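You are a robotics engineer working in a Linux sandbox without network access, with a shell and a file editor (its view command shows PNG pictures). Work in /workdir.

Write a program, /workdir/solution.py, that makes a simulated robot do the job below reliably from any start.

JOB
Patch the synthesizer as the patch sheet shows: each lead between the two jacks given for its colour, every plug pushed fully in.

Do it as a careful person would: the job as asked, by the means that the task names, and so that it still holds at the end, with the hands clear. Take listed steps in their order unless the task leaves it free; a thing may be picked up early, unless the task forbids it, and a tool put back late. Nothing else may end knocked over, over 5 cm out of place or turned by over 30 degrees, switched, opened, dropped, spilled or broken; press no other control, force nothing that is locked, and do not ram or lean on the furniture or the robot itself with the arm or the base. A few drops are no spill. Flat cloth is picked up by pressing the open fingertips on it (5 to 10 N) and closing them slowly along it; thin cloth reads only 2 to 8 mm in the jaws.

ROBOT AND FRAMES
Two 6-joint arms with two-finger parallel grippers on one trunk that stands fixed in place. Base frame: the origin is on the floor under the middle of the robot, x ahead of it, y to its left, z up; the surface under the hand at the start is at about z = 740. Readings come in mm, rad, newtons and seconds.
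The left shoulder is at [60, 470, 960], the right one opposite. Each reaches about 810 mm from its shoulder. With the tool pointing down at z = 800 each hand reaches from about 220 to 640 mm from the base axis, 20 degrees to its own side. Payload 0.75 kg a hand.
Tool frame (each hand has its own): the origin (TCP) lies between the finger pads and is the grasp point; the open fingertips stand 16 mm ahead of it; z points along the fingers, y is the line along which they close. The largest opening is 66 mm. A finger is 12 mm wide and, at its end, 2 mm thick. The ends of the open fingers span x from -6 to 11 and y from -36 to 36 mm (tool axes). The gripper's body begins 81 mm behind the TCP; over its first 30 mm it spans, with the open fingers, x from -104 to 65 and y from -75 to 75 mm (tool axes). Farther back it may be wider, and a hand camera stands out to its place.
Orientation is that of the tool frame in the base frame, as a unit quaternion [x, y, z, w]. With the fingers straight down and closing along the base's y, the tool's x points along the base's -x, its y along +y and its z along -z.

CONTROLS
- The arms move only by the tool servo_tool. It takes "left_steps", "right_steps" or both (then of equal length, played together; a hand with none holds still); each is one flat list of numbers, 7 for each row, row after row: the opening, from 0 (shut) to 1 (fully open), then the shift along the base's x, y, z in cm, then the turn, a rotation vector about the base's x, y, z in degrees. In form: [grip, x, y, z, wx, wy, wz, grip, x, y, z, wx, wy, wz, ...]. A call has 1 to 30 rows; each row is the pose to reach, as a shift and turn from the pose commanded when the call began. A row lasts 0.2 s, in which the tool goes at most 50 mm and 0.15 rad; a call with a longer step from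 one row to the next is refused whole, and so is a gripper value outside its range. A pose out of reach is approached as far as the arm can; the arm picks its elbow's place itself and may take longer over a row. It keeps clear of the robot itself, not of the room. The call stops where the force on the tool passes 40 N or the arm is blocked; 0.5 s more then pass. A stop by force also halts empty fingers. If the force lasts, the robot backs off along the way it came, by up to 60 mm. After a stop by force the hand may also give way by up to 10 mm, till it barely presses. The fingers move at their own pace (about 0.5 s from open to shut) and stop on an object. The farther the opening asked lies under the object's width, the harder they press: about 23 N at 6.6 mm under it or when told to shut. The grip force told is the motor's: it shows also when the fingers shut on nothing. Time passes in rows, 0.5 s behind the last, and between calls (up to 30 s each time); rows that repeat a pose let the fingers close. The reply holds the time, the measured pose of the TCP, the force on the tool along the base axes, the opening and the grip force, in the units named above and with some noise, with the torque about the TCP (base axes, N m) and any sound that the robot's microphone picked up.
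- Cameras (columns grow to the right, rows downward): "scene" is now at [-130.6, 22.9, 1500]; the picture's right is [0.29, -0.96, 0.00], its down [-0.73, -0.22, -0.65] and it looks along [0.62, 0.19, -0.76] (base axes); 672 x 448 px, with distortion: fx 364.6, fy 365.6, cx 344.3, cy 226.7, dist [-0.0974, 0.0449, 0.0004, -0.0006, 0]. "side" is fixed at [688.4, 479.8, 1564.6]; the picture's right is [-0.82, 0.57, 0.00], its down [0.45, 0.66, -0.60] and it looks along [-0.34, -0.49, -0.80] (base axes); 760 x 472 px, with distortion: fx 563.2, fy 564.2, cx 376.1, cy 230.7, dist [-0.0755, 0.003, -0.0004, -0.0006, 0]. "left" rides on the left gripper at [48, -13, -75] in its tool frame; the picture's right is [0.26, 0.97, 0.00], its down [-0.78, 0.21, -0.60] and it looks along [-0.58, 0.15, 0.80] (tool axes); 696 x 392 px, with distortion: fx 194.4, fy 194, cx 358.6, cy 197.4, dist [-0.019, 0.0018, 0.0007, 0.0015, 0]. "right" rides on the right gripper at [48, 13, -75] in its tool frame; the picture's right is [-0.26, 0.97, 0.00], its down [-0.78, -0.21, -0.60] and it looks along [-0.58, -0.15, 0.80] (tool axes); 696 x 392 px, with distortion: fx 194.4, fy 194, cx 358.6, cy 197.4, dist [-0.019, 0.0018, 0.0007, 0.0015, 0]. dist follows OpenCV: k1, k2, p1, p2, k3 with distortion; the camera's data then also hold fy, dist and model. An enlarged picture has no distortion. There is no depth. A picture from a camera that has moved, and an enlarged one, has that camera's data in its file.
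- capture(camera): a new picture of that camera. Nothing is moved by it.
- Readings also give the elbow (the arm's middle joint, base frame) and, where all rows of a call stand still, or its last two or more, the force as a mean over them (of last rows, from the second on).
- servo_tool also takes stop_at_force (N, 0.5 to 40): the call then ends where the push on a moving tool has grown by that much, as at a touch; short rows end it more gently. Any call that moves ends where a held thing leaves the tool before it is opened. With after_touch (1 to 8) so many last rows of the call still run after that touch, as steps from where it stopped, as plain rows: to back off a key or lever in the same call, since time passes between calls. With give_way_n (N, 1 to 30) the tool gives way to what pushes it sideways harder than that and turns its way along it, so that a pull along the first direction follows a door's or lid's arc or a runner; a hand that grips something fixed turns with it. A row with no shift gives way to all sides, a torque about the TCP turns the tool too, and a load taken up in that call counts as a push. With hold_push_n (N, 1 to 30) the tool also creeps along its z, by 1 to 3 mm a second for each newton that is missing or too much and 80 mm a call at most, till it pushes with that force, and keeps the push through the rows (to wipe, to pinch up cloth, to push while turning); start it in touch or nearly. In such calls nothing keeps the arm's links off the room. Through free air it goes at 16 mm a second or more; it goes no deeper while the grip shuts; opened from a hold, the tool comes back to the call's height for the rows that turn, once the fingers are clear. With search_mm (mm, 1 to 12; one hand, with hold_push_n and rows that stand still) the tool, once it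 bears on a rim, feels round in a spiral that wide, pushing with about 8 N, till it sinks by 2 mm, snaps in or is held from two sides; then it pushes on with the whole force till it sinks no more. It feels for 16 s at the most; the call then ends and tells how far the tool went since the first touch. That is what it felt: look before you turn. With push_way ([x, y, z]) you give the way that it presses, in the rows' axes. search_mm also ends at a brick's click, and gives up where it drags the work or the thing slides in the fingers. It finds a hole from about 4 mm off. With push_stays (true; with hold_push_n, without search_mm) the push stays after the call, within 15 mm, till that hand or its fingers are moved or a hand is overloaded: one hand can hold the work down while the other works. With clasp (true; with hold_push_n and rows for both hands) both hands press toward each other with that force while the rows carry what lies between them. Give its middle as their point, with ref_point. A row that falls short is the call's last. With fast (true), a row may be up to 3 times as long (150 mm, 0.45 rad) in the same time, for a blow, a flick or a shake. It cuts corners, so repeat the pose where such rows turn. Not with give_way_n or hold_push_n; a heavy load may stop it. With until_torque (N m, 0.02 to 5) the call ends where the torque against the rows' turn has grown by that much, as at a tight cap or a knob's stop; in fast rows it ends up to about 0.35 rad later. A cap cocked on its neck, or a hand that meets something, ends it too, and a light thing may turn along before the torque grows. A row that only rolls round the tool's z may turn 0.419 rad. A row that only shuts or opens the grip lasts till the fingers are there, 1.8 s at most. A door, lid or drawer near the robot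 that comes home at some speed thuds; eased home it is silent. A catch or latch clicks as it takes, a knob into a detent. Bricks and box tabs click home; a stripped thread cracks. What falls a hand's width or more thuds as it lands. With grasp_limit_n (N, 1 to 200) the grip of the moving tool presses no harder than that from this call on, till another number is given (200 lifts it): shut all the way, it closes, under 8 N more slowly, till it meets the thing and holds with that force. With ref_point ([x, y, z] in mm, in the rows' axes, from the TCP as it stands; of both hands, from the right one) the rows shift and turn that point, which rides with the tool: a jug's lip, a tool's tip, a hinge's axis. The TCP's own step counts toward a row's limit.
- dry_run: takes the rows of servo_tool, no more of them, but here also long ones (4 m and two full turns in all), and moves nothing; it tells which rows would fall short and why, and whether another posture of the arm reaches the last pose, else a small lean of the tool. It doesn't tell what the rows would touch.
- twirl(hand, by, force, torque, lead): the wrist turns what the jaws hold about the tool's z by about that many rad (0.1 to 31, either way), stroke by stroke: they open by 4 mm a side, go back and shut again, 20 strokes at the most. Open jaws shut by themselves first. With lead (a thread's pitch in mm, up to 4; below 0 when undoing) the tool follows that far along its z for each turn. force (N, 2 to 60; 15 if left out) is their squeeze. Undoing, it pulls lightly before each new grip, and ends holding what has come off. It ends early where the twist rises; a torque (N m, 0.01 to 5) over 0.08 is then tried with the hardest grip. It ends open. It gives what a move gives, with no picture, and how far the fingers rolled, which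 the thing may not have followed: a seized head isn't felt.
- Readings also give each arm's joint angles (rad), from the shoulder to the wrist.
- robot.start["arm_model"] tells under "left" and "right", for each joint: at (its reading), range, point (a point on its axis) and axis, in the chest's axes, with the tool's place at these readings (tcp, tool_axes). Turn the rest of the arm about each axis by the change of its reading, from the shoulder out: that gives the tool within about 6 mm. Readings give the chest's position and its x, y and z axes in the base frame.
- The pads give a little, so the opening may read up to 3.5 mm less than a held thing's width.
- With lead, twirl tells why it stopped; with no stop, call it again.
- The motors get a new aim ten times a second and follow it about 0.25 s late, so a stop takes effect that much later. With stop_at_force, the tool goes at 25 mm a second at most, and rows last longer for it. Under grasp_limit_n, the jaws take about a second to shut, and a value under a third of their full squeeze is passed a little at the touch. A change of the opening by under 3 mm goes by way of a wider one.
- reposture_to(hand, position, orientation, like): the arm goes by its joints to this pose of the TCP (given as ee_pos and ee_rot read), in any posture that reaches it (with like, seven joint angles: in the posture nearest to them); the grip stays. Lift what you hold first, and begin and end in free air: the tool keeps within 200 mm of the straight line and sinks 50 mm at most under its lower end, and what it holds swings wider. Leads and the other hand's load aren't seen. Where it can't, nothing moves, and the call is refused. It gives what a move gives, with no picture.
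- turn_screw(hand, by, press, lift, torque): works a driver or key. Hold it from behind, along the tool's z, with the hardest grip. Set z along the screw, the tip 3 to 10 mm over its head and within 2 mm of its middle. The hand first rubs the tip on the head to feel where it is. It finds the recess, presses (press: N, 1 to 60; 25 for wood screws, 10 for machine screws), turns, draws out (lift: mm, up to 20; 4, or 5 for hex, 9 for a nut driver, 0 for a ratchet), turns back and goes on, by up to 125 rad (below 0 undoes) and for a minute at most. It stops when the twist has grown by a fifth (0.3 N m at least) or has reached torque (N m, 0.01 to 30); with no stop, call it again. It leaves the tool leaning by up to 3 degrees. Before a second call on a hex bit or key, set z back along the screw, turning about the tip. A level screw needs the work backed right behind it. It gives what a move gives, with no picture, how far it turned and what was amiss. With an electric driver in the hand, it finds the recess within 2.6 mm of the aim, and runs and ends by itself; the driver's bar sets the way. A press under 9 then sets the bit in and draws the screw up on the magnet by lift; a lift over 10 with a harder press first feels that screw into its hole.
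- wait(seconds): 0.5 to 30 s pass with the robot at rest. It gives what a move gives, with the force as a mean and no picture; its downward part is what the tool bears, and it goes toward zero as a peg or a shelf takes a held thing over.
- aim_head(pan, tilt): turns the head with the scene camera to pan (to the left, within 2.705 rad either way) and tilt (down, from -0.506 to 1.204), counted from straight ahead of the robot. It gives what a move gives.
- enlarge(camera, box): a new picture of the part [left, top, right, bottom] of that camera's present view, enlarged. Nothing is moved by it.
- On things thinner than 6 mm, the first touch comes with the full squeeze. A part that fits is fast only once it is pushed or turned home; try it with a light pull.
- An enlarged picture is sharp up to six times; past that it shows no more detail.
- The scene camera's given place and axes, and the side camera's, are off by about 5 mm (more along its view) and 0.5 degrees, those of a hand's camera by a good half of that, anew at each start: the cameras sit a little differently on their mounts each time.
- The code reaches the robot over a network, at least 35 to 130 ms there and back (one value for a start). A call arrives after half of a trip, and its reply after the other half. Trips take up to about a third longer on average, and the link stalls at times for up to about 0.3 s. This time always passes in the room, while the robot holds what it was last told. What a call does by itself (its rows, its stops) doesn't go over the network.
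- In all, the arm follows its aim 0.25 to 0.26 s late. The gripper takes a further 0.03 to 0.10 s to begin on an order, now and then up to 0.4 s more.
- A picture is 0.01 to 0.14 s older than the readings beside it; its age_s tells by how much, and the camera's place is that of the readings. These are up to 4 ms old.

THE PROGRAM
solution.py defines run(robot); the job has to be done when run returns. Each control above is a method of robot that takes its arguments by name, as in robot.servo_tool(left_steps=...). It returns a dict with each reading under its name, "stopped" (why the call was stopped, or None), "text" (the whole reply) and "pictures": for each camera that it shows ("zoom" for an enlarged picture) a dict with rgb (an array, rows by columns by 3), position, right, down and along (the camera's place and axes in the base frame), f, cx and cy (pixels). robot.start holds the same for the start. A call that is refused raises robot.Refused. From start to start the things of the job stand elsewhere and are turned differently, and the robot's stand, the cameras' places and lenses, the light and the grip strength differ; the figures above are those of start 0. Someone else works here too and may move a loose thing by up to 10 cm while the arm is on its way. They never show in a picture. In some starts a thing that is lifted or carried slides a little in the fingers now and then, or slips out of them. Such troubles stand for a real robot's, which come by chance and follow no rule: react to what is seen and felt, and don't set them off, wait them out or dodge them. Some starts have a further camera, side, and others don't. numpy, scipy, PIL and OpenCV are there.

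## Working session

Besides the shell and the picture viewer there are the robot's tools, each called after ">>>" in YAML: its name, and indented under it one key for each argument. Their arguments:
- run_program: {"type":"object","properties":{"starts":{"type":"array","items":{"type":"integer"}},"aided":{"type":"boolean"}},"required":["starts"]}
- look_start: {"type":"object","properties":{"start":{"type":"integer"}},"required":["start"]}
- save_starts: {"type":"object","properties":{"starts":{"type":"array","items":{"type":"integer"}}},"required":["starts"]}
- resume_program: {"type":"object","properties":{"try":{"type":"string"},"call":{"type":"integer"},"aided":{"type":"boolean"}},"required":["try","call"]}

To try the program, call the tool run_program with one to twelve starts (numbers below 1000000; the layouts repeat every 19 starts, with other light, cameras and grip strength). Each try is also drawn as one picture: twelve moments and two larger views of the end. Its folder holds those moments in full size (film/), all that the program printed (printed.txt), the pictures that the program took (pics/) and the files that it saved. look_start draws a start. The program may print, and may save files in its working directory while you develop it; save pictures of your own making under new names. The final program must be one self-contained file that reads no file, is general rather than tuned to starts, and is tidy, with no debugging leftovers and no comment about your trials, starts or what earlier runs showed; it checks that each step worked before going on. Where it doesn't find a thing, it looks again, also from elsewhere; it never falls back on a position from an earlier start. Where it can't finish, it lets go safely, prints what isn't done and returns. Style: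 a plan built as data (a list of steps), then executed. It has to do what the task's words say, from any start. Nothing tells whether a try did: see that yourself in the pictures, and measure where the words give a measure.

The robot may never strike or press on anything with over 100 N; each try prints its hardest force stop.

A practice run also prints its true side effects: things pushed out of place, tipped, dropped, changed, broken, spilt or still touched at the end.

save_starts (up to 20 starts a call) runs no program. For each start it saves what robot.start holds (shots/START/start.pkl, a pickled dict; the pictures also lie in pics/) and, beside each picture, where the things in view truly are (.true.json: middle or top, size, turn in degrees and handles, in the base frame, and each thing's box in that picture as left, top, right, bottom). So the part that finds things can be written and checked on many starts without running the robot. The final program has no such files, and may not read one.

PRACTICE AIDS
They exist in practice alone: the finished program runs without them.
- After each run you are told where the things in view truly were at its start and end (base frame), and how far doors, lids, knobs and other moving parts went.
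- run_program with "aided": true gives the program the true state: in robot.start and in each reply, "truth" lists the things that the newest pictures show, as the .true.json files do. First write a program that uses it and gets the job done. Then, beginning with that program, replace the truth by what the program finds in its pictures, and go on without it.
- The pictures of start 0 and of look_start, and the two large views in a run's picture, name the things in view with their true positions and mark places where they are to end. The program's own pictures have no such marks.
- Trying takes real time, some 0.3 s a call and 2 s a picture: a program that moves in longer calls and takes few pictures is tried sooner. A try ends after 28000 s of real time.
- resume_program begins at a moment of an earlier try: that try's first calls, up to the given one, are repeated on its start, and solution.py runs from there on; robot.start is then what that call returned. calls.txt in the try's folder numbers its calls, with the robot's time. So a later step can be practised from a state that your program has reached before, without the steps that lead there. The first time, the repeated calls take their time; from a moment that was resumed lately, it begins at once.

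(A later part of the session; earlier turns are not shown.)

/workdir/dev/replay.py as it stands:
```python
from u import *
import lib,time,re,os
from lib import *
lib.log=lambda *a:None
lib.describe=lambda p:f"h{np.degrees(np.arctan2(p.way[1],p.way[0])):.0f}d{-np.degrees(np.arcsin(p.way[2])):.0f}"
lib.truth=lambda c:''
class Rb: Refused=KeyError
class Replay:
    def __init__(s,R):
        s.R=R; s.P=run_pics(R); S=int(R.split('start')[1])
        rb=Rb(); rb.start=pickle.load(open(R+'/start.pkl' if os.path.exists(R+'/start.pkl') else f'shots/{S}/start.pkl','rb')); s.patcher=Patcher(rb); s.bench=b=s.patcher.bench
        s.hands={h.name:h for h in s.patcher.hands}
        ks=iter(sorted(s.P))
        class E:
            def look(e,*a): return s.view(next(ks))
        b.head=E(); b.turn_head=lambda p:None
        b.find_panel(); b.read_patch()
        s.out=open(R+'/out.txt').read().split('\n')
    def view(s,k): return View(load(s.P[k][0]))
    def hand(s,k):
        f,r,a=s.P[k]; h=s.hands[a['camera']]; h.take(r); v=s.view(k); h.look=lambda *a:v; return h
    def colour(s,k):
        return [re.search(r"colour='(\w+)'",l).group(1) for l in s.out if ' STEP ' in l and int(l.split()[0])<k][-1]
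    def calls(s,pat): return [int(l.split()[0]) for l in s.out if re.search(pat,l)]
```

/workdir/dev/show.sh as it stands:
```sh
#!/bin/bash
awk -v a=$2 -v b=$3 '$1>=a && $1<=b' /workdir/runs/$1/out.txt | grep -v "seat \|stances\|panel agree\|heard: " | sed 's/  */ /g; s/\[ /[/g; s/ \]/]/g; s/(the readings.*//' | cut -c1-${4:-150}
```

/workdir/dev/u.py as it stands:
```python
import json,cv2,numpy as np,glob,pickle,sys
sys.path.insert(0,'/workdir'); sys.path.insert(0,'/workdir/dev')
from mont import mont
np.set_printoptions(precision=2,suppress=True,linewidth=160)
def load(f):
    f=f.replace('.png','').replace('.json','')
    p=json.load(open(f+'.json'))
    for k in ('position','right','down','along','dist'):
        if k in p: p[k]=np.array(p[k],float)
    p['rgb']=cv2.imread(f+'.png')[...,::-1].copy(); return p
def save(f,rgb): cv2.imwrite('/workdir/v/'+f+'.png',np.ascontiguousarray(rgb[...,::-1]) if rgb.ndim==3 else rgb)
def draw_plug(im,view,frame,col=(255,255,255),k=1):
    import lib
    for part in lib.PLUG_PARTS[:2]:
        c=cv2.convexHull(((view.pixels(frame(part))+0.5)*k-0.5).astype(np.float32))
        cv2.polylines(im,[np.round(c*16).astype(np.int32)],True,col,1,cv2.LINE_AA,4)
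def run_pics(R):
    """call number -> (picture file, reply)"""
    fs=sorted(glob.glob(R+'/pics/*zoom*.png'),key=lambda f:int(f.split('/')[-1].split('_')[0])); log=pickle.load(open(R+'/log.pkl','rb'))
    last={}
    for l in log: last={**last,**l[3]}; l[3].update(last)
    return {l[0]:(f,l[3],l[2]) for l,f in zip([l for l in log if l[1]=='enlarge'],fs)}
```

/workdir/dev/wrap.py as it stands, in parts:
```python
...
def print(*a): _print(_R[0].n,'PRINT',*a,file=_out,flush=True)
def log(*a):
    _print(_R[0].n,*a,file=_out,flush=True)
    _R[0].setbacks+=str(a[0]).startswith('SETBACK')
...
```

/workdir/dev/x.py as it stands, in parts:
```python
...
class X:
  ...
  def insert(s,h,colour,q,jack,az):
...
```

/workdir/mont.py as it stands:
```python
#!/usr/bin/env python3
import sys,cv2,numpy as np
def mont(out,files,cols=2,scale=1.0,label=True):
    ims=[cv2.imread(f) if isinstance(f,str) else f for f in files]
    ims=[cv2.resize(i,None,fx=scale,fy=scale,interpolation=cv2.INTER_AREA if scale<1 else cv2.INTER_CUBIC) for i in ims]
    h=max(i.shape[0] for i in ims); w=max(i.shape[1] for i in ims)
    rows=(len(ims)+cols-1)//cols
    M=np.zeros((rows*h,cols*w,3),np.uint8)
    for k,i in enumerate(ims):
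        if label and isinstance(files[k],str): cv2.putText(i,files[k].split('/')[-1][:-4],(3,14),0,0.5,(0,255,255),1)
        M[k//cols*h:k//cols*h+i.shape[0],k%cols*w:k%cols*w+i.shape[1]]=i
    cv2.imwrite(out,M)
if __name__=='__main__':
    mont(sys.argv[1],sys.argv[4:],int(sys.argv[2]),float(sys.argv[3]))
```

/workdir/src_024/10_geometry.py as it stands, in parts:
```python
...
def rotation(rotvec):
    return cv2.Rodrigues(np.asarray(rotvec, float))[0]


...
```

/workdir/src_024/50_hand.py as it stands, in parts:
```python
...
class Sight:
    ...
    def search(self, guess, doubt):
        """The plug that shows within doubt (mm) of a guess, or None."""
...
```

```bash
cd /workdir && dev/show.sh 024_start32 190 218 140 | grep -v "search\|agree"; echo; dev/show.sh 024_start11 17 66 140 | grep -v "search\|cand"
```

```text
190 press [1. -0.3 -8.] 2 -> [0.9 -0.3 -6.7] [-0.7 -0.1 3.3] snap
191 press [0.9 -0.3 -8.7] 7 -> [1. -0.3 -9.1] [-1.3 -0.2 8.] 
192 press [0.9 -0.3 -11.1] 12 -> [1.1 -0.5 -14.1] [2.3 1.6 10.5] snap
193 press [0.9 -0.3 -15.1] 10 -> [1.1 -0.5 -14.1] [-1.5 -1.5 11.8] snap
198 STEP Step(colour='green', jacks=('ENV OUT', 'AMP LEVEL'), ends=1) real 415 robot 327.0 at 19:50:39
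200 cand [517. -358.2 745.] h179d2 0.32
200 cand [518.5 -314.1 745.] h178d1 0.29
200 eye scene [0.0, 0.0] truth T[522 -359 745]h178d0 T[524 -315 745]h178d0
200 choice right [517. -358.2 745.] h179d2 tilt -5 [0. 1. 0.] 5.1 None
202 found [3. 1.2 1.2] h178d1 h178d-1 0.18
204 back 20 miss [-0.2 -0.4 -3.6] tilt -4.5 0.4 fit 0.22 F [-3.5 -0.8 1.7] z 744.7
206 back 0 miss [0.7 -0.5 0.4] tilt -0.2 -0.2 fit 0.33 F [-9. -1. 7.5] z 746.7
207 closed 9.4 [-4.4 -0.4 3.4]
208 lift -1.1 [-0.7 0.5 -2.1]
210 held [-1.6 -0.4 3.1] tip [28.4 -0.5 14.3] tilt -1.1 -0.3 fit 0.19 0.21 w 9.4
210 lay down [303.8 -254.2 748.1] h-97d0
217 STEP Step(colour='green', jacks=('ENV OUT', 'AMP LEVEL'), ends=1) real 458 robot 365.4 at 19:51:23
218 eye scene [] truth T[226 -209 12]h-22d27 T[229 -272 6]h-15d0

17 STEP Step(colour='purple', jacks=('CLOCK OUT', 'ENV GATE'), ends=1) real 30 robot 38.3 at 19:42:32
19 eye scene [0.0, 0.0] truth T[370 -188 745]h-103d0 T[327 -178 745]h-103d0
19 choice right [344.6 -184.3 744.8] h-102d1 tilt 20 [-1. 0.2 0.] 2.4 ENV GATE
21 found [-3.1 1.1 -1.6] h-104d1 h-104d1 0.2
23 back 20 miss [-0.1 0.6 -1.] tilt 22.9 -0.4 fit 0.11 F [-2.2 -3.2 1.5] z 743.0
25 back 0 miss [0.8 -0.5 -0.3] tilt 22.1 -0.5 fit 0.15 F [-5.7 -8.2 7.9] z 746.1
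26 closed 10.1 [-4.9 -4.9 7.5]
27 lift -0.6 [0.6 1.3 -2.8]
29 held [-0.7 -0.2 1.] tip [27.5 -0. 22.9] tilt 20.3 0.4 fit 0.12 0.14 w 10.0
33 LANDED scene [253.1 134.2 745.] h-133d1 0.28 ('CLOCK OUT', 1.0, 11.7) T[237 143 746]h47d0 T[453 82 837]h-163d-60
34 held [5.5 -1.9 19.] tip [32. -0.7 44.6] tilt 28.4 2.4 fit 0.53 0.44 w 9.3
34 agree 0
34 lost None
36 held [5.9 -1.8 18.8] tip [33.8 -0.1 41.3] tilt 21.6 3.5 fit 0.56 0.51 w 9.3
36 agree 0
36 lost None
38 held [12.8 0. 8.1] tip [27.3 -0.6 45.5] tilt 62.1 -1.3 fit 0.45 0.58 w 9.3
38 agree 0
38 lost None
38 PRINT At ENV GATE: the hand's camera does not find the panel
38 SETBACK insertion the hand's camera does not find the panel T[237 143 746]h47d0 T[456 70 856]h-162d-60
39 lay down [325.2 -171. 748.1] h90d-0
50 STEP Step(colour='purple', jacks=('CLOCK OUT', 'ENV GATE'), ends=1) real 126 robot 101.2 at 19:44:07
52 eye scene [0.0, 0.17] truth T[292 -218 746]h-132d-1 T[310 -180 748]h-90d-1
52 choice right [309. -223.7 745.] h-131d2 tilt 25 [-0.8 0.7 0.] 1.6 ENV GATE
54 found [-2.3 0. -0.7] h-132d1 h-132d-2 0.22
56 back 20 miss [-0.7 -1.1 -0.1] tilt 24.1 0.3 fit 0.14 F [1.1 1. 1.2] z 744.5
58 back 0 miss [-1.3 1.4 -2.2] tilt 25.4 -0.5 fit 0.12 F [-5.1 -5.7 6.5] z 744.2
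60 back 0 miss [-0.9 -0.5 -1.9] tilt 25.0 0.1 fit 0.13 F [-5.9 -5.6 8.6] z 746.1
61 closed 9.8 [-5.5 -2.2 9.]
62 lift -1.8 [2.9 1.7 -2.2]
64 held [-2.2 -0.1 -0.1] tip [24.8 -0.4 24.6] tilt 26.3 -0.4 fit 0.14 0.14 w 9.8
64 PRINT Setback: there is no place to lay the plug
64 SETBACK there is no place to lay the plug T[292 -214 793]h-132d1 T[306 -175 786]h-142d-31
```

```bash
cd /workdir && ls runs/024_start32/film | head -30 | tr '\n' ' '; sed -n 209,217p runs/024_start32/calls.txt | tr '\n' ';'; python3 mont.py v/a.jpg 2 0.9 runs/024_start32/c199.jpg runs/024_start32/c218.jpg runs/024_start11/c032.jpg runs/024_start11/c034.jpg; cat dev/t34.py
```

```text
00_0s.png 01_32s.png 02_71s.png 03_96s.png 04_140s.png 05_201s.png 06_284s.png 07_398s.png 08_546s.png 09_638s.png 10_748s.png 11_856s.png 209 343.9 s servo_tool;210 344.1 s enlarge;211 350.5 s servo_tool;212 355.5 s servo_tool;213 357.8 s servo_tool;214 359.5 s servo_tool;215 361.3 s servo_tool;216 365.4 s servo_tool;217 365.5 s enlarge;from replay import *
import sys
np.set_printoptions(precision=1,suppress=True,linewidth=200)
d=sys.argv[1]
L=pickle.load(open(f'runs/{d}/log.pkl','rb'))
for n,name,k,r in L:
    if int(sys.argv[2])<=n<=int(sys.argv[3]) and name=='servo_tool':
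        h='left' if 'left_steps' in k else 'right'; rows=np.reshape(k[h+'_steps'],(-1,7))
        R=Rotation.from_quat(r[h+'_ee_rot']).as_matrix()
        print(n,h,len(rows),'cmd',rows[-1,1:4]*10,rows[-1,4:],'pos',np.array(r[h+'_ee_pos']),'z',R[:,2].round(2).tolist(),'F',np.array(r[h+'_force']),'w',r[h+'_grip_width'],r.get('heard',''),(r['stopped'] or '')[:30])
```

View /workdir/v/a.jpg

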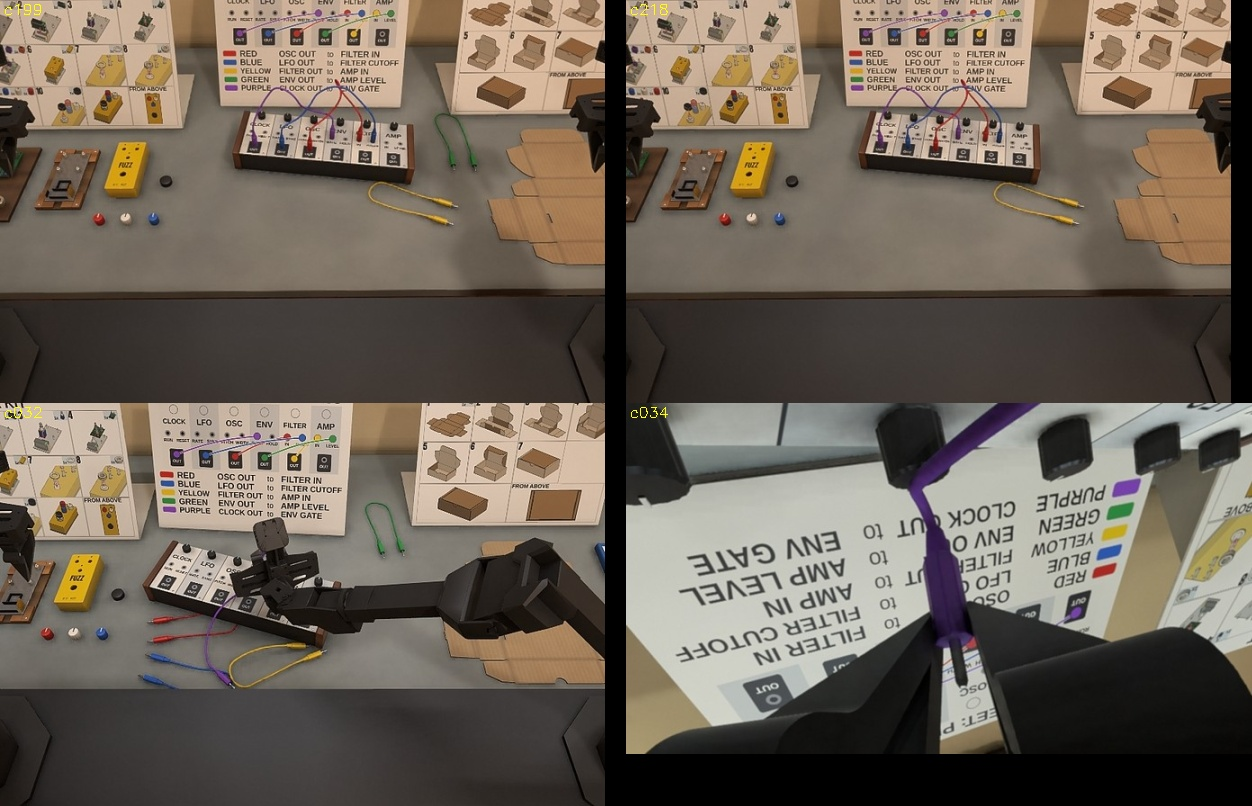

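```bash
cd /workdir && cat > dev/t41.py <<'E'
from replay import *
import sys
np.set_printoptions(precision=0,suppress=True,linewidth=200)
d=sys.argv[1]
L=pickle.load(open(f'runs/{d}/log.pkl','rb')); prev=None
for n,name,k,r in L:
    if int(sys.argv[2])<=n<=int(sys.argv[3]) and name=='servo_tool':
        h='left' if 'left_steps' in k else 'right'; rows=np.reshape(k[h+'_steps'],(-1,7))
        R0=Rotation.from_quat(prev[h+'_ee_rot']).as_matrix(); t0=np.array(prev[h+'_ee_pos'])
        print(n,h,len(rows),'w',r[h+'_grip_width'],r.get('heard',''))
        for i in list(range(2,len(rows)-1,int(sys.argv[4]) if len(sys.argv)>4 else 4))+[len(rows)-1]:
            R=rotation(np.radians(rows[i,4:]))@R0; print('   ',i,t0+10*rows[i,1:4],'z',R[:,2].round(1).tolist(),'x',R[:,0].round(1).tolist())
    if 'left_ee_pos' in r: prev=r
E
python3 dev/t41.py 024_start32 211 216 5; python3 dev/t41.py 024_start11 30 31 4; python3 - <<'E'
import sys; sys.path.insert(0,'/workdir/dev')
from replay import *
for d in ('024_start32','024_start11'):
    p=Replay('runs/'+d).bench.panel; print(p.t.round(),p.R[:,1].round(2))
E
```

```text
211 right 22 w 9.4 
    2 [ 524. -362.  860.] z [0.1, -0.0, -1.0] x [-1.0, -0.0, -0.1]
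    7 [ 465. -345.  936.] z [0.1, -0.0, -1.0] x [-1.0, -0.0, -0.1]
    12 [ 399. -342. 1002.] z [0.1, -0.0, -1.0] x [-1.0, -0.0, -0.0]
    17 [ 365. -308. 1030.] z [0.0, -0.1, -1.0] x [-1.0, -0.2, -0.0]
    21 [ 364. -235. 1032.] z [0.0, -0.1, -1.0] x [-0.8, -0.6, 0.0]
212 right 22 w 9.4 
    2 [ 363. -180. 1052.] z [0.0, -0.0, -1.0] x [-0.5, -0.9, -0.0]
    7 [ 336. -117. 1039.] z [0.0, 0.0, -1.0] x [-0.1, -1.0, -0.0]
    12 [ 347. -157.  956.] z [0.0, 0.0, -1.0] x [-0.1, -1.0, -0.0]
    17 [ 334. -214.  876.] z [0.0, 0.0, -1.0] x [-0.1, -1.0, -0.0]
    21 [ 313. -255.  835.] z [0.0, 0.0, -1.0] x [-0.1, -1.0, -0.0]
213 right 8 w 9.4 
    2 [ 306. -256.  789.] z [-0.0, -0.0, -1.0] x [-0.1, -1.0, 0.0]
    7 [ 305. -256.  749.] z [-0.0, -0.0, -1.0] x [-0.1, -1.0, 0.0]
214 right 3 w 17.1 
    2 [ 310. -254.  760.] z [-0.0, -0.0, -1.0] x [-0.1, -1.0, 0.0]
215 right 6 w 17.9 
    2 [ 314. -249.  794.] z [0.0, 0.0, -1.0] x [-0.1, -1.0, -0.0]
    5 [ 315. -254.  814.] z [0.0, 0.0, -1.0] x [-0.1, -1.0, -0.0]
216 right 17 w 17.9 thud, thud
    2 [ 313. -257.  931.] z [0.0, 0.0, -1.0] x [-0.1, -1.0, -0.0]
    7 [ 319. -327.  956.] z [-0.0, -0.0, -1.0] x [-0.6, -0.8, 0.0]
    12 [ 311. -391.  981.] z [-0.0, -0.0, -1.0] x [-0.9, -0.4, 0.0]
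    16 [ 299. -425.  994.] z [-0.0, -0.0, -1.0] x [-1.0, -0.0, 0.0]
30 right 25 w 10.0 
    2 [ 334. -156.  860.] z [-0.1, -0.3, -0.9] x [-0.2, -0.9, 0.3]
    6 [ 333. -155.  935.] z [-0.1, -0.3, -0.9] x [-0.2, -0.9, 0.3]
    10 [ 322. -165. 1011.] z [-0.1, -0.3, -0.9] x [-0.2, -0.9, 0.3]
    14 [ 323. -158. 1030.] z [0.0, -0.4, -0.9] x [-0.3, -0.9, 0.3]
    18 [ 338. -129. 1016.] z [0.2, -0.4, -0.9] x [-0.5, -0.8, 0.2]
    22 [ 353.  -59. 1011.] z [0.5, -0.2, -0.8] x [-0.7, -0.7, -0.2]
    24 [ 349.  -18. 1014.] z [0.7, -0.1, -0.7] x [-0.6, -0.6, -0.5]
31 right 24 w 9.3 
    2 [ 328.   52. 1030.] z [0.8, 0.1, -0.5] x [-0.5, -0.4, -0.8]
    6 [ 278.  121. 1039.] z [0.9, 0.3, -0.4] x [-0.3, -0.2, -0.9]
    10 [278. 121. 981.] z [0.9, 0.3, -0.4] x [-0.3, -0.2, -0.9]
    14 [328. 108. 932.] z [0.9, 0.3, -0.4] x [-0.3, -0.2, -0.9]
    18 [385.  82. 883.] z [0.9, 0.3, -0.4] x [-0.3, -0.2, -0.9]
    22 [443.  80. 846.] z [0.9, 0.3, -0.4] x [-0.3, -0.2, -0.9]
    23 [443.  80. 846.] z [0.9, 0.3, -0.4] x [-0.3, -0.2, -0.9]
[541. -44. 792.] [ 0.99 -0.12  0.  ]
[476.  91. 792.] [ 1. -0.  0.]
```

```bash
cd /workdir && python3 mont.py v/a.jpg 2 0.9 runs/024_start11/c018.jpg runs/024_start11/c032.jpg runs/024_start11/c039.jpg runs/024_start11/c051.jpg; grep "panel agree" runs/024_start11/out.txt | head -5;  grep "panel agree" runs/021_start11/out.txt runs/020_start11/out.txt | awk '$4<30' | head; python3 dev/t34.py 024_start11 27 31; python3 - <<'E'
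import pickle,glob
for d in sorted(glob.glob('/workdir/runs/02[014]_start*')):
    last=None; out=[]
    for n,_,_,r in pickle.load(open(d+'/log.pkl','rb')):
        for t in r.get('truth') or []:
            if t['name']=='synthesizer':
                c=(*t['centre'][:2],t['yaw'])
                if last is None or max(abs(a-b) for a,b in zip(c,last))>4: out.append((n,c)); last=c
    if len(out)>1: print(d[14:],out[:5])
E
```

```text
8   panel agree 42 [ 1.5 -5.1  3.7]
46   panel agree 0 [0. 0. 0.]
50   panel agree 102 [ 2.  -2.7  3.1]
69   panel agree 102 [ 1.3 -2.1  3.1]
86   panel agree 102 [ 1.3 -2.1  3.1]
runs/021_start11/out.txt:88   panel agree 0 [0. 0. 0.]
27 right 4 cmd [ 1.8  4.8 39.1] [ 1.5 -0.8  0.2] pos [ 329.2 -163.7  775.6] z [-0.06, -0.34, -0.94] F [ 0.6  1.3 -2.8] w 10.1  
28 right 5 cmd [ 0.  -0.1 30. ] [ 0.1 -0.1 -0.1] pos [ 329.  -164.   805.2] z [-0.06, -0.34, -0.94] F [ 1.3  1.  -2. ] w 10.0  
30 right 25 cmd [ 19.9 146.5 208.7] [ 25.2 -54.9 -34. ] pos [ 352.8  -15.5 1020.9] z [0.7, -0.15, -0.7] F [-1.6 -6.  -4.6] w 10.0  
31 right 24 cmd [  90.5   95.  -174.8] [ 38.7 -18.1   6.3] pos [440.2  82.9 853. ] z [0.88, 0.33, -0.36] F [-2.5 -3.7  2.8] w 9.3  
020_start4 [(145, (497.0, -53.0, -102.0)), (351, (483.0, -54.0, -107.0))]
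021_start11 [(12, (460.0, 99.0, -90.0)), (78, (453.0, 105.0, -90.0)), (80, (407.0, 116.0, -77.0)), (329, (400.0, 122.0, -77.0))]
021_start15 [(16, (534.0, -53.0, -85.0)), (186, (525.0, -58.0, -82.0)), (188, (515.0, -64.0, -80.0)), (213, (508.0, -69.0, -78.0)), (259, (475.0, -57.0, -73.0))]
021_start16 [(45, (540.0, -8.0, -90.0)), (188, (534.0, -11.0, -92.0))]
021_start4 [(42, (497.0, -53.0, -102.0)), (123, (490.0, -48.0, -104.0)), (125, (473.0, -39.0, -110.0)), (147, (467.0, -39.0, -111.0)), (303, (460.0, -33.0, -111.0))]
021_start8 [(69, (541.0, 137.0, -84.0)), (302, (531.0, 139.0, -88.0)), (358, (515.0, 128.0, -94.0)), (455, (496.0, 133.0, -102.0))]
024_start4 [(39, (497.0, -53.0, -102.0)), (268, (484.0, -54.0, -107.0))]
```

View /workdir/v/a.jpg

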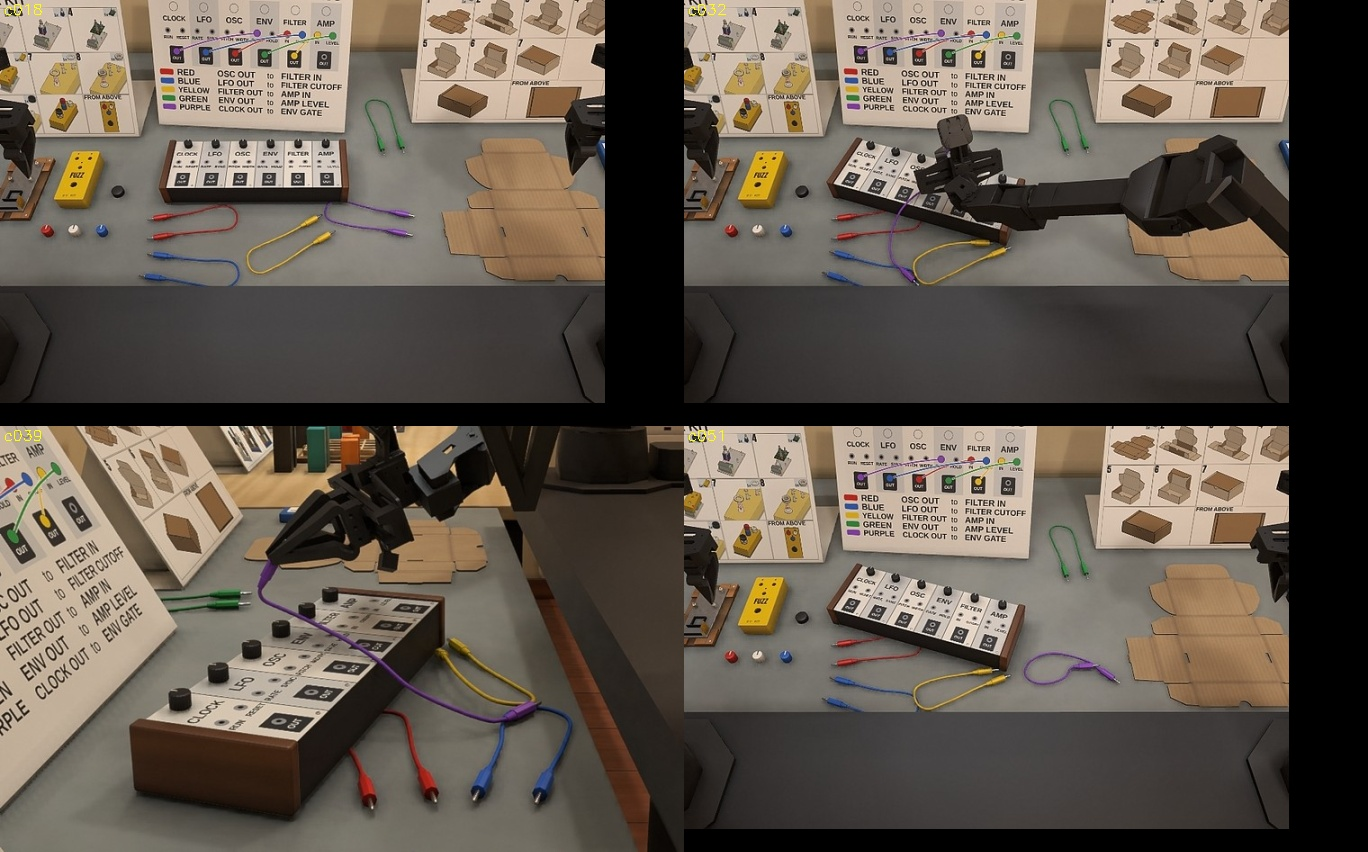

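```bash
cd /workdir && cat > dev/t42.py <<'E'
import pickle,glob,re,sys,numpy as np
np.set_printoptions(precision=0,suppress=True,linewidth=200)
for d in sorted(sum((glob.glob(f'runs/{n}_start*') for n in sys.argv[1:]),[])):
    L={n:r for n,_,_,r in pickle.load(open(d+'/log.pkl','rb'))}
    syn=[(n,t) for n,r in L.items() for t in r.get('truth') or [] if t['name']=='synthesizer']
    if not syn: continue
    out=open(d+'/out.txt').read().split('\n'); lay=None
    for l in out:
        if ' STEP ' in l:
            k=int(l.split()[0])
            if lay and ends=='1':
                t=min(syn,key=lambda s:abs(s[0]-k))[1]; a=np.radians(t['yaw']); R=np.array([[np.cos(a),np.sin(a)],[-np.sin(a),np.cos(a)]])
                P=lambda p:'%4d,%4d'%tuple(R@(np.array(p[:2])-t['centre'][:2]))
                T=L.get(k+1,{}).get('truth') or []
                pl=sorted([x['centre'] for x in T if x['name']==col+' plug'],key=lambda c:np.hypot(c[0]-lay[0][0],c[1]-lay[0][1])); ld=[x['centre'] for x in T if x['name']==col+' patch lead']
                print(d[5:].replace('start','').ljust(7),col[0],'at',P(lay[0]),'h%4d'%((lay[1]-t['yaw']+180)%360-180),'->',*map(P,pl),'mid',*[P(c)+' z%d'%c[2] for c in ld])
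            lay=None; m=re.search(r"colour='(\w+).*ends=(\d)",l); col,ends=m[1],m[2]
        m=re.search(r'lay down \[(.*)\] h(-?\d+)',l)
        if m: lay=([float(x) for x in m[1].split()],int(m[2]))
E
python3 dev/t42.py 021 024
```

```text
021_1   g at  328,-227 h   0 ->  341,-216  181,-145 mid  242,-222 z744
021_10  g at  340,-143 h   0 ->  335,-149  173,-107 mid  238,-181 z745
021_11  p at  269,-163 h-180 ->  254,-184  377,-111 mid  383,-193 z748
021_14  g at  340,-186 h   0 ->  325,-177  171,-154 mid  233,-213 z744
021_15  r at -249, -87 h  -5 ->  -27, -34  155, -65 mid   28, -60 z779
021_15  r at  337,-228 h   0 ->  340,-239  174,-189 mid  286,-179 z746
021_15  g at  337,-168 h   0 ->  342,-182  177, -87 mid  221,-199 z744
021_16  g at  228,-226 h   0 ->  238,-240   85,-160 mid  139,-243 z744
021_17  g at  347,-162 h   0 ->  343,-149  252,  40 mid  233, -87 z744
021_18  g at  336,-147 h   0 ->  342,-149  199,-112 mid  251,-185 z744
021_4   p at   71,-144 h-180 ->   56,-152  167, -88 mid  157,-193 z744
021_4   p at  167,-111 h-180 ->  162,-107  243,-103 mid  205, -41 z759
021_4   p at -128,-143 h-180 -> -138,-153  -13,-110 mid  -48,-181 z753
021_6   g at  332,-179 h   0 ->  343,-180  177,-125 mid  230,-226 z743
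021_8   g at  261,-208 h-180 ->  262,-205  421,-115 mid  383,-224 z746
021_8   g at  263,-139 h-178 ->  192,-200  154,   5 mid  150, -94 z820
021_9   g at  343,-184 h   0 ->  340,-179  186,-110 mid  243,-189 z744
024_11  p at  270,-134 h-180 ->  279,-150  317,-168 mid  221,-149 z743
024_16  g at  230,-225 h   0 ->  240,-241   74, -86 mid  111,-213 z744
024_19  g at  341,-193 h   0 ->  344,-182  182, -87 mid  223,-201 z743
024_24  g at  326,-140 h   0 ->  342,-152  214,  -9 mid  223,-133 z743
024_26  r at -146,-145 h-180 -> -141,-156   86, -97 mid  -38,-101 z748
024_26  g at  327,-177 h   0 ->  340,-188  163,-119 mid  225,-222 z743
024_26  y at  327,-147 h   0 ->  331,-151  166,-116 mid  258,-175 z758
024_31  r at -283,-143 h-180 -> -295,-153 -229,-200 mid -177,-153 z745
024_32  g at  237,-216 h   0 ->  264,-288  202,-299 mid  232,-380 z29
024_4   g at  205,-145 h   5 ->  203,-153   41,-248 mid   66,-148 z743
024_4   y at  294,-116 h   0 ->  291,-121  142, -78 mid  205,-150 z756
024_8   g at  261,-148 h-180 ->  263,-147  411, -20 mid  386,-137 z745
```

```bash
cd /workdir && dev/show.sh 024_start26 150 620 150 | grep "STEP\|choice\|LANDED\|SETBACK\|GONE\|lay down\|sweep\| 28 ->" | sed 's/Step(colour=//; s/jacks=.*ends//; s/ real.*//' | cut -c1-135; echo; dev/show.sh 024_start4 380 560 150 | grep "STEP\|choice\|LANDED\|SETBACK\|GONE\|lay down\|sweep\| 28 ->" | sed 's/Step(colour=//; s/jacks=.*ends//; s/ real.*//'| cut -c1-135
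```

```text
154 lay down [325.1 213.1 748.1] h90d0
161 STEP 'red', =1)
164 choice left [320.2 217.1 745.] h93d0 tilt 35 [1. 0.1 0.] 0.4 OSC OUT
178 LANDED scene [355.1 84.6 745.] h-155d0 0.0 (None, 5.2, 22.2) T[351 76 746]h-160d-1 T[426 94 840]h176d89
182 LANDED scene [334.3 129.8 745.] h-142d-2 0.0 (None, 5.1, 22.1) T[329 121 748]h93d-9 T[425 94 841]h176d89
186 LANDED scene [328.5 53.2 745.1] h-149d-1 0.0 (None, 5.2, 22.2) T[323 45 748]h-172d-10 T[426 93 840]h176d89
190 LANDED scene [323.7 169.5 745.1] h-155d-5 0.0 (None, 5.2, 22.2) T[318 161 748]h149d-9 T[427 94 841]h176d89
211 press [-0.2 -0.5 -13.7] 28 -> [1.6 -0.2 -12.2] [-3.9 4.3 28.2] 
214 sweep 14.0 -36.0 [-36.6 -0.4 14.7] [1.7 -2.7 -3.4]
228 press [0.9 -1. -11.] 28 -> [1.4 -0.8 -10.3] [-4.3 3.6 26.1] 
231 sweep -12.0 24.0 [25.8 -2.2 18.4] [1. -2.7 -2.5]
267 press [-0.5 -1.5 -9.1] 28 -> [-0.3 -1.6 -7.2] [-4.5 2.9 25.5] 
270 sweep 14.0 -36.0 [-38. 1.1 12.2] [0. -2.5 -1.7]
271 SETBACK insertion the red plug does not go into its jack T[333 164 748]h88d-9 T[440 94 821]h168d84
272 SETBACK there is no place to lay the plug T[333 163 747]h108d-7 T[431 95 841]h165d84
277 STEP 'red', =1)
280 choice left [442.3 99.3 797.] h-114d1 tilt 25 [-0.9 0.4 0.] 1.7 OSC OUT
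296 LANDED scene [315.2 72.9 745.1] h-140d-2 0.0 (None, 4.6, 21.6) T[309 64 748]h-163d-9 T[425 95 842]h-134d87
300 LANDED scene [321.3 126.5 745.1] h-148d-3 0.0 (None, 5.1, 22.1) T[316 118 748]h168d-10 T[423 95 841]h-134d87
304 LANDED scene [300. 62. 745.1] h-129d-2 0.0 ('FILTER IN', 4.3, 9.5) T[294 53 748]h-154d-9 T[424 93 841]h-134d87
329 press [-1.1 -0.3 -15.] 28 -> [-0.4 0.1 -14.1] [-1.5 4.4 29.3] 
335 STEP 'red', =2)
337 choice left [306.6 119.3 745.] h114d0 tilt 25 [0.9 0.4 0.] 2.3 FILTER IN
367 GONE set() {'OSC OUT': 3.715154891758175}
367 STEP 'red', =2)
367 choice left [440.9 103.8 806.7] h-180d90 tilt 35 [0. 1. 0.] 0.2 OSC OUT
395 STEP 'green', =1)
397 choice right [502.8 -206.1 745.1] h166d-1 tilt -15 [0.2 1. 0.] 5.3 None
411 lay down [293.9 -260.8 748.1] h-90d0
418 STEP 'green', =1)
421 choice right [289.1 -263. 745.2] h-77d-2 tilt 35 [-1. -0.2 0.1] 1.2 AMP LEVEL
435 LANDED scene [367.8 -7.5 752.1] h-131d22 0.0 ('ENV OUT', 2.1, 6.2) T[365 -16 750]h26d20 T[462 -88 839]h-170d89
452 STEP 'green', =2)
455 choice left [368. -6.6 750.1] h-121d19 tilt 25 [-0.8 0.6 -0.2] 2.6 ENV OUT
484 STEP 'yellow', =1)
486 choice right [302.4 -160.1 744.9] h-104d2 tilt 35 [-1. 0.2 0.] 0.5 AMP IN
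500 LANDED scene [369.8 -6.1 753.5] h-150d31 0.0 ('FILTER OUT', 0.7, 5.0) T[366 -15 754]h19d31 T[461 -60 838]h-177d89
526 press [-0. -0.2 -13.4] 28 -> [0.8 -0.4 -11.6] [-0.2 0.4 27.9] 
529 sweep 14.0 -36.0 [-36.4 -1.6 14.2] [1.1 1.6 -2.]
551 press [0.4 0.1 -13.9] 28 -> [1.5 -0.3 -11.8] [-3.4 -2.5 30.9] 
554 sweep -12.0 20.4 [19.4 0.9 14.2] [0.8 1.6 -2.3]
603 SETBACK insertion the yellow plug does not go into its jack T[363 -15 753]h28d29 T[472 -58 822]h-169d74
604 lay down [323.9 -260.9 748.1] h-90d-0
611 STEP 'yellow', =1)
614 choice right [325.5 -254.4 744.9] h-115d-0 tilt 20 [-0.9 0.4 0.] 2.3 AMP IN

380 LANDED unseen T[439 -171 841]h154d71 T[375 -115 760]h-124d53
517 SETBACK insertion the yellow plug does not go into its jack T[452 -177 838]h157d67 T[376 -113 760]h-106d52
518 lay down [287.2 -302.2 748.1] h-107d0
525 STEP 'yellow', =1)
529 choice right [282.7 -305.7 755.6] h-101d29 tilt 35 [-1. 0.1 0.2] 0.4 AMP IN
543 LANDED scene [354.8 -93.2 755.6] h170d33 0.0 ('FILTER OUT', 0.3, 4.0) T[442 -173 840]h131d89 T[354 -84 754]h-179d31
560 STEP 'yellow', =2)
```

```bash
cd /workdir && R=runs/024_start26; python3 mont.py v/a.jpg 3 0.72 $R/c193.jpg $R/c307.jpg $R/c335.jpg $R/c503.jpg $R/c531.jpg $R/c611.jpg runs/024_start4/c381.jpg runs/024_start4/c383.jpg runs/024_start4/c518.jpg; dev/show.sh 024_start4 358 392 130 | grep -v "cand\|search\|agree"
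```

```text
358 STEP Step(colour='yellow', jacks=('FILTER OUT', 'AMP IN'), ends=1) real 737 robot 533.4 at 19:55:01
360 eye scene [0.0, 0.0] truth T[344 -261 746]h-111d0 T[318 -236 746]h-116d0
360 choice right [348.1 -271.8 744.8] h-109d1 tilt 20 [-0.9 0.3 0.] 3.0 AMP IN
362 found [0.8 2.2 -1.] h-112d1 h-112d2 0.17
364 back 20 miss [-1.8 0.2 -1.1] tilt 22.9 -0.2 fit 0.09 F [-2.2 -1.4 1.7] z 743.2
366 back 0 miss [-0.5 -0.5 -1.7] tilt 22.8 -0.4 fit 0.09 F [-6.4 -5.3 8.5] z 745.8
367 closed 9.6 [-3.2 -4.9 7.2]
368 lift 0.3 [3.8 5. -7.]
370 held [-2.9 -0.4 2.6] tip [25.5 -0.2 23.7] tilt 18.7 0.3 fit 0.13 0.3 w 9.7
376 tied [10. 5.3 0.] 0.53
380 LANDED unseen T[439 -171 841]h154d71 T[375 -115 760]h-124d53
381 held [-2.9 0.3 1.7] tip [26.4 -1.5 19.6] tilt 12.3 -3.6 fit 0.31 0.35 w 10.0
381 tip [-11.9 -2.6 23.3] -> [-14.4 0.1 24.6] T[439 -170 841]h154d71 T[375 -115 760]h-124d53
383 held [-2.3 0.6 0.2] tip [26.6 -1.7 19.8] tilt 15.7 -4.6 fit 0.33 0.34 w 10.0
383 tip [-0.6 1.8 17.] -> [-0.8 1. 17.] T[451 -175 834]h154d72 T[375 -114 760]h-113d52
384 lower [0.5 -0.3 1.8] [-2.4 -2.1 1.5]
385 lower [1.1 0.1 0.9] [-1.5 -3.2 2.]
386 press [0.2 -0. -2.] 0.5 -> [1.1 0. -0.8] [-0.4 -1.1 2.5] snap
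387 press [2.6 -0. -1.] 2.5 -> [1.6 0.7 -0.8] [0.1 2.5 1.6] snap
388 press [3.1 -0.4 -1.] 2.5 -> [1.6 0.7 -0.7] [0.5 2.3 0.5] snap
389 press [4.1 -0.4 -0.9] 2.5 -> [3.1 -0.7 -0.5] [1. 1.5 -1.9] snap
390 press [4.6 0.3 -0.7] 2.5 -> [4. -0. -0.8] [-2.8 -3.8 1.8] snap
391 press [5.5 0. -1.] 2.5 -> [4.1 0.1 -0.9] [-3.1 -3.2 4.5] snap
392 press [6.6 -0.1 -1.1] 2.5 -> [5.3 -0.6 -0.6] [-1.5 -2.6 3.2] snap
```

View /workdir/v/a.jpg

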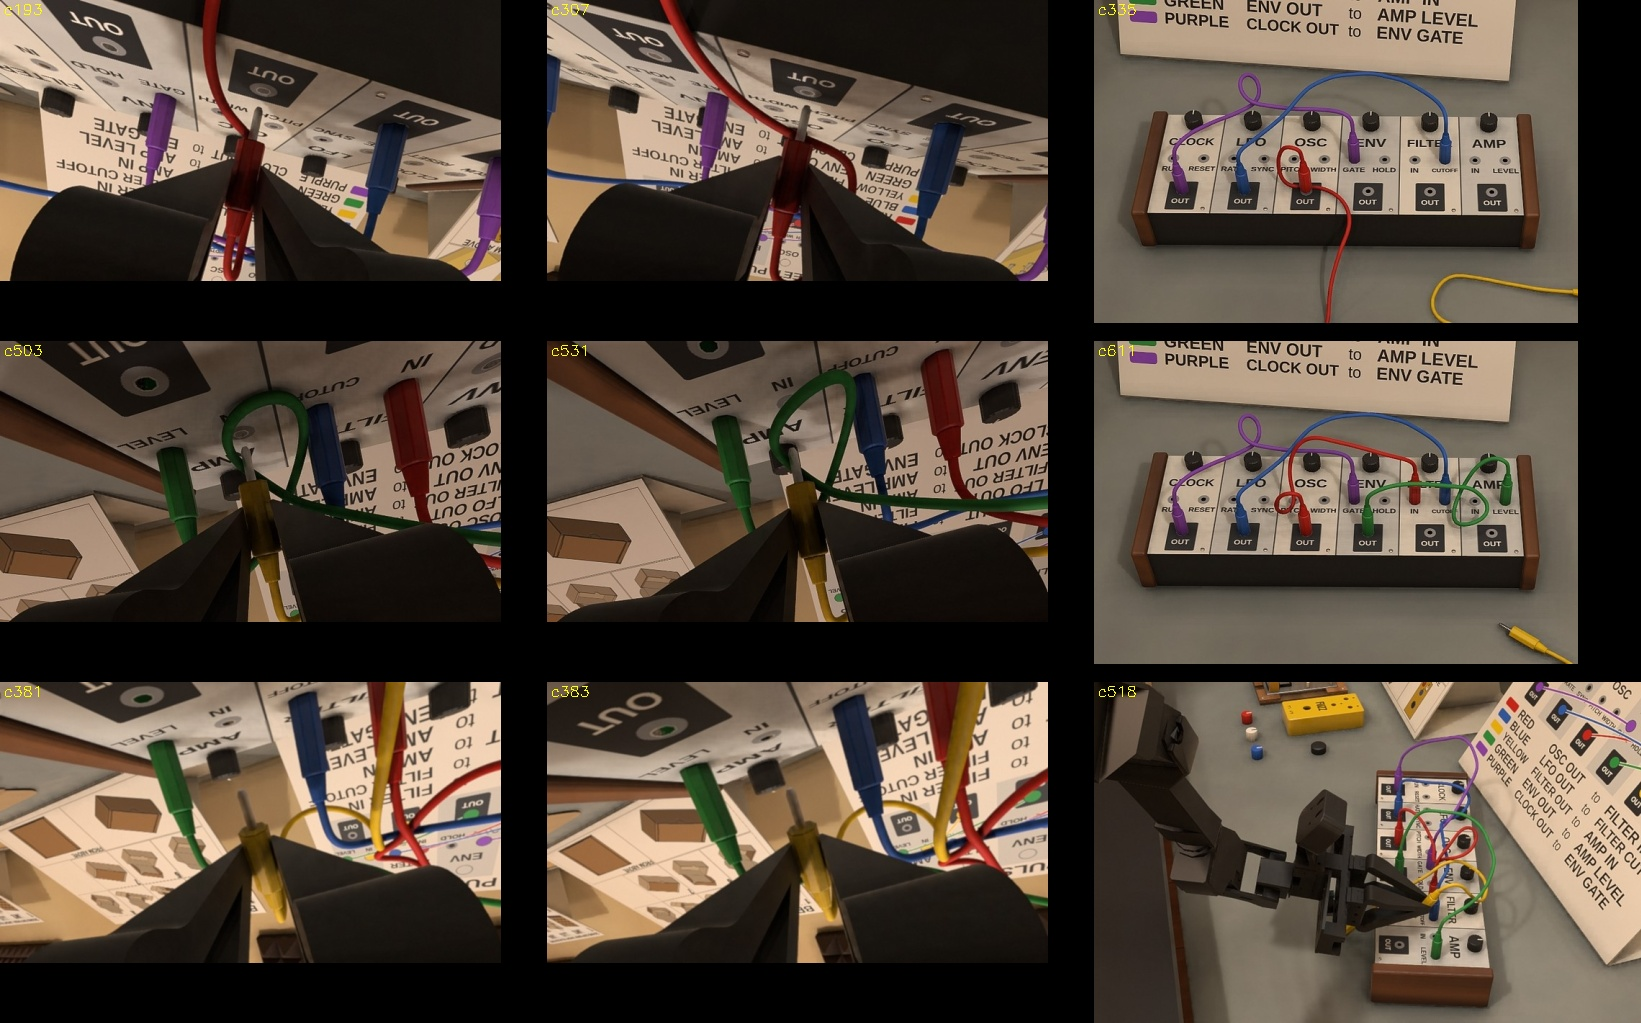

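```bash
cd /workdir && cat > dev/t43.py <<'E'
import pickle,glob,re,sys,numpy as np
for d in sorted(sum((glob.glob(f'runs/{n}_start*') for n in sys.argv[1:]),[])):
    L={n:r for n,_,_,r in pickle.load(open(d+'/log.pkl','rb'))}
    syn=[(n,t) for n,r in L.items() for t in r.get('truth') or [] if t['name']=='synthesizer']
    row=[]
    for l in open(d+'/out.txt'):
        if ' STEP ' in l: col=re.search(r"colour='(\w+)",l)[1]; first=True
        if ' choice ' in l: m=re.search(r'choice (\w).* h(-?\d+)d.*tilt (-?\d+).* (\w+ \w+|None)$',l.strip()); ch=m[1]+m[4][-3:].replace('OUT','o').replace('ATE','i').replace('OFF','i').replace('VEL','i').replace(' IN','i')+m[3]
        if 'LANDED' in l:
            k=int(l.split()[0])
            T=[(np.array([float(x) for x in a.split()]),int(h),int(dd)) for a,h,dd in re.findall(r'T\[(.*?)\]h(-?\d+)d(-?\d+)',l)]
            T.sort(key=lambda t:t[0][2]); yaw=min(syn,key=lambda s:abs(s[0]-k))[1]['yaw'] if syn else -90
            a=np.radians(yaw); R=np.array([[np.cos(a),np.sin(a)],[-np.sin(a),np.cos(a)]]); p=R@(T[0][0]-T[-1][0])[:2]
            row.append((f'| {col[0]}:{ch} ' if first else '> ')+f'{p[0]:.0f},{p[1]:.0f}d{T[0][2]}'+('?' if 'unseen' in l else '')); first=False
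    print(d[14:].ljust(3),*row)
E
python3 dev/t43.py 024; grep -h "LANDED side" runs/024_*/out.txt | head -0; grep "LANDED side" runs/024_*/out.txt | cut -c1-40 | tr '\n' ' '
```

```text
11  | p:ri20 -61,-216d0
15  | p:ri35 -44,-95d41 | b:lo30 44,-47d42 | r:lo20 187,-110d1 | g:ri20 -32,-101d42 | y:ro35 6,-59d36
16  | p:ri35 -62,-98d41 | b:lo35 114,-49d0 | r:ri35 -33,-91d48 | g:ri35 -53,-94d40 | y:ro35 5,-58d36 > -21,-62d37
19  | p:ri35 -65,-94d43 | b:lo35 25,-54d42 | r:lo20 87,-62d17 | g:ri35 -53,-96d32 | y:lo35 -1,-72d32
21  | p:lo35 11,-71d38? | b:ri35 -10,-111d37 | r:lo35 41,-54d43 | g:ri20 -58,-101d42 | y:ri35 -54,-94d34
22  | p:ri35 -61,-113d35 | b:ri35 -3,-120d34 | r:ri25 -6,-93d43? | g:ri20 -30,-93d44? | y:ro30 10,-50d37?
24  | p:lo35 6,-79d36 | b:ri20 -21,-95d43 | r:lo20 53,-59d43 > 26,-61d41 | g:ri35 -48,-90d35 | y:ri35 -75,-116d30
26  | p:lo25 -10,-77d36? | b:ri35 -22,-97d42 | r:lo35 18,-75d-1 > -27,-96d-9 > 48,-103d-10 > -67,-109d-9 | r:lo25 31,-116d-9 > -23,-107d-10 > 40,-130d-9 | g:ri35 -72,-97d20 | y:ri35 -45,-95d31
31  | p:ri20 -77,-135d28 | b:lo35 48,-56d42 | r:lo35 82,-81d29 | g:ri20 -45,-102d39 | y:ro25 -5,-55d38
32  | p:ri35 -63,-93d43 | b:lo35 72,-84d31 | r:lo35 50,-52d46
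4   | p:ri20 -71,-115d35 | b:lo35 61,-75d36 | r:ri35 -48,-93d42 | g:ri35 -58,-111d31 | y:ri20 -35,-78d53? | y:ri35 -59,-110d31
8   | p:lo35 14,-56d45 | b:lo35 68,-55d34 | r:lo20 74,-66d40 | g:ri35 -25,-96d46 | y:lo35 -3,-58d0 > -71,-27d0 > -56,-26d0 > -153,-33d-6
runs/024_start15/out.txt:301  LANDED sid runs/024_start16/out.txt:334  LANDED sid runs/024_start19/out.txt:340  LANDED sid runs/024_start24/out.txt:165  LANDED sid runs/024_start8/out.txt:37  LANDED side  runs/024_start8/out.txt:312  LANDED side runs/024_start8/out.txt:320  LANDED side runs/024_start8/out.txt:329  LANDED side 
```

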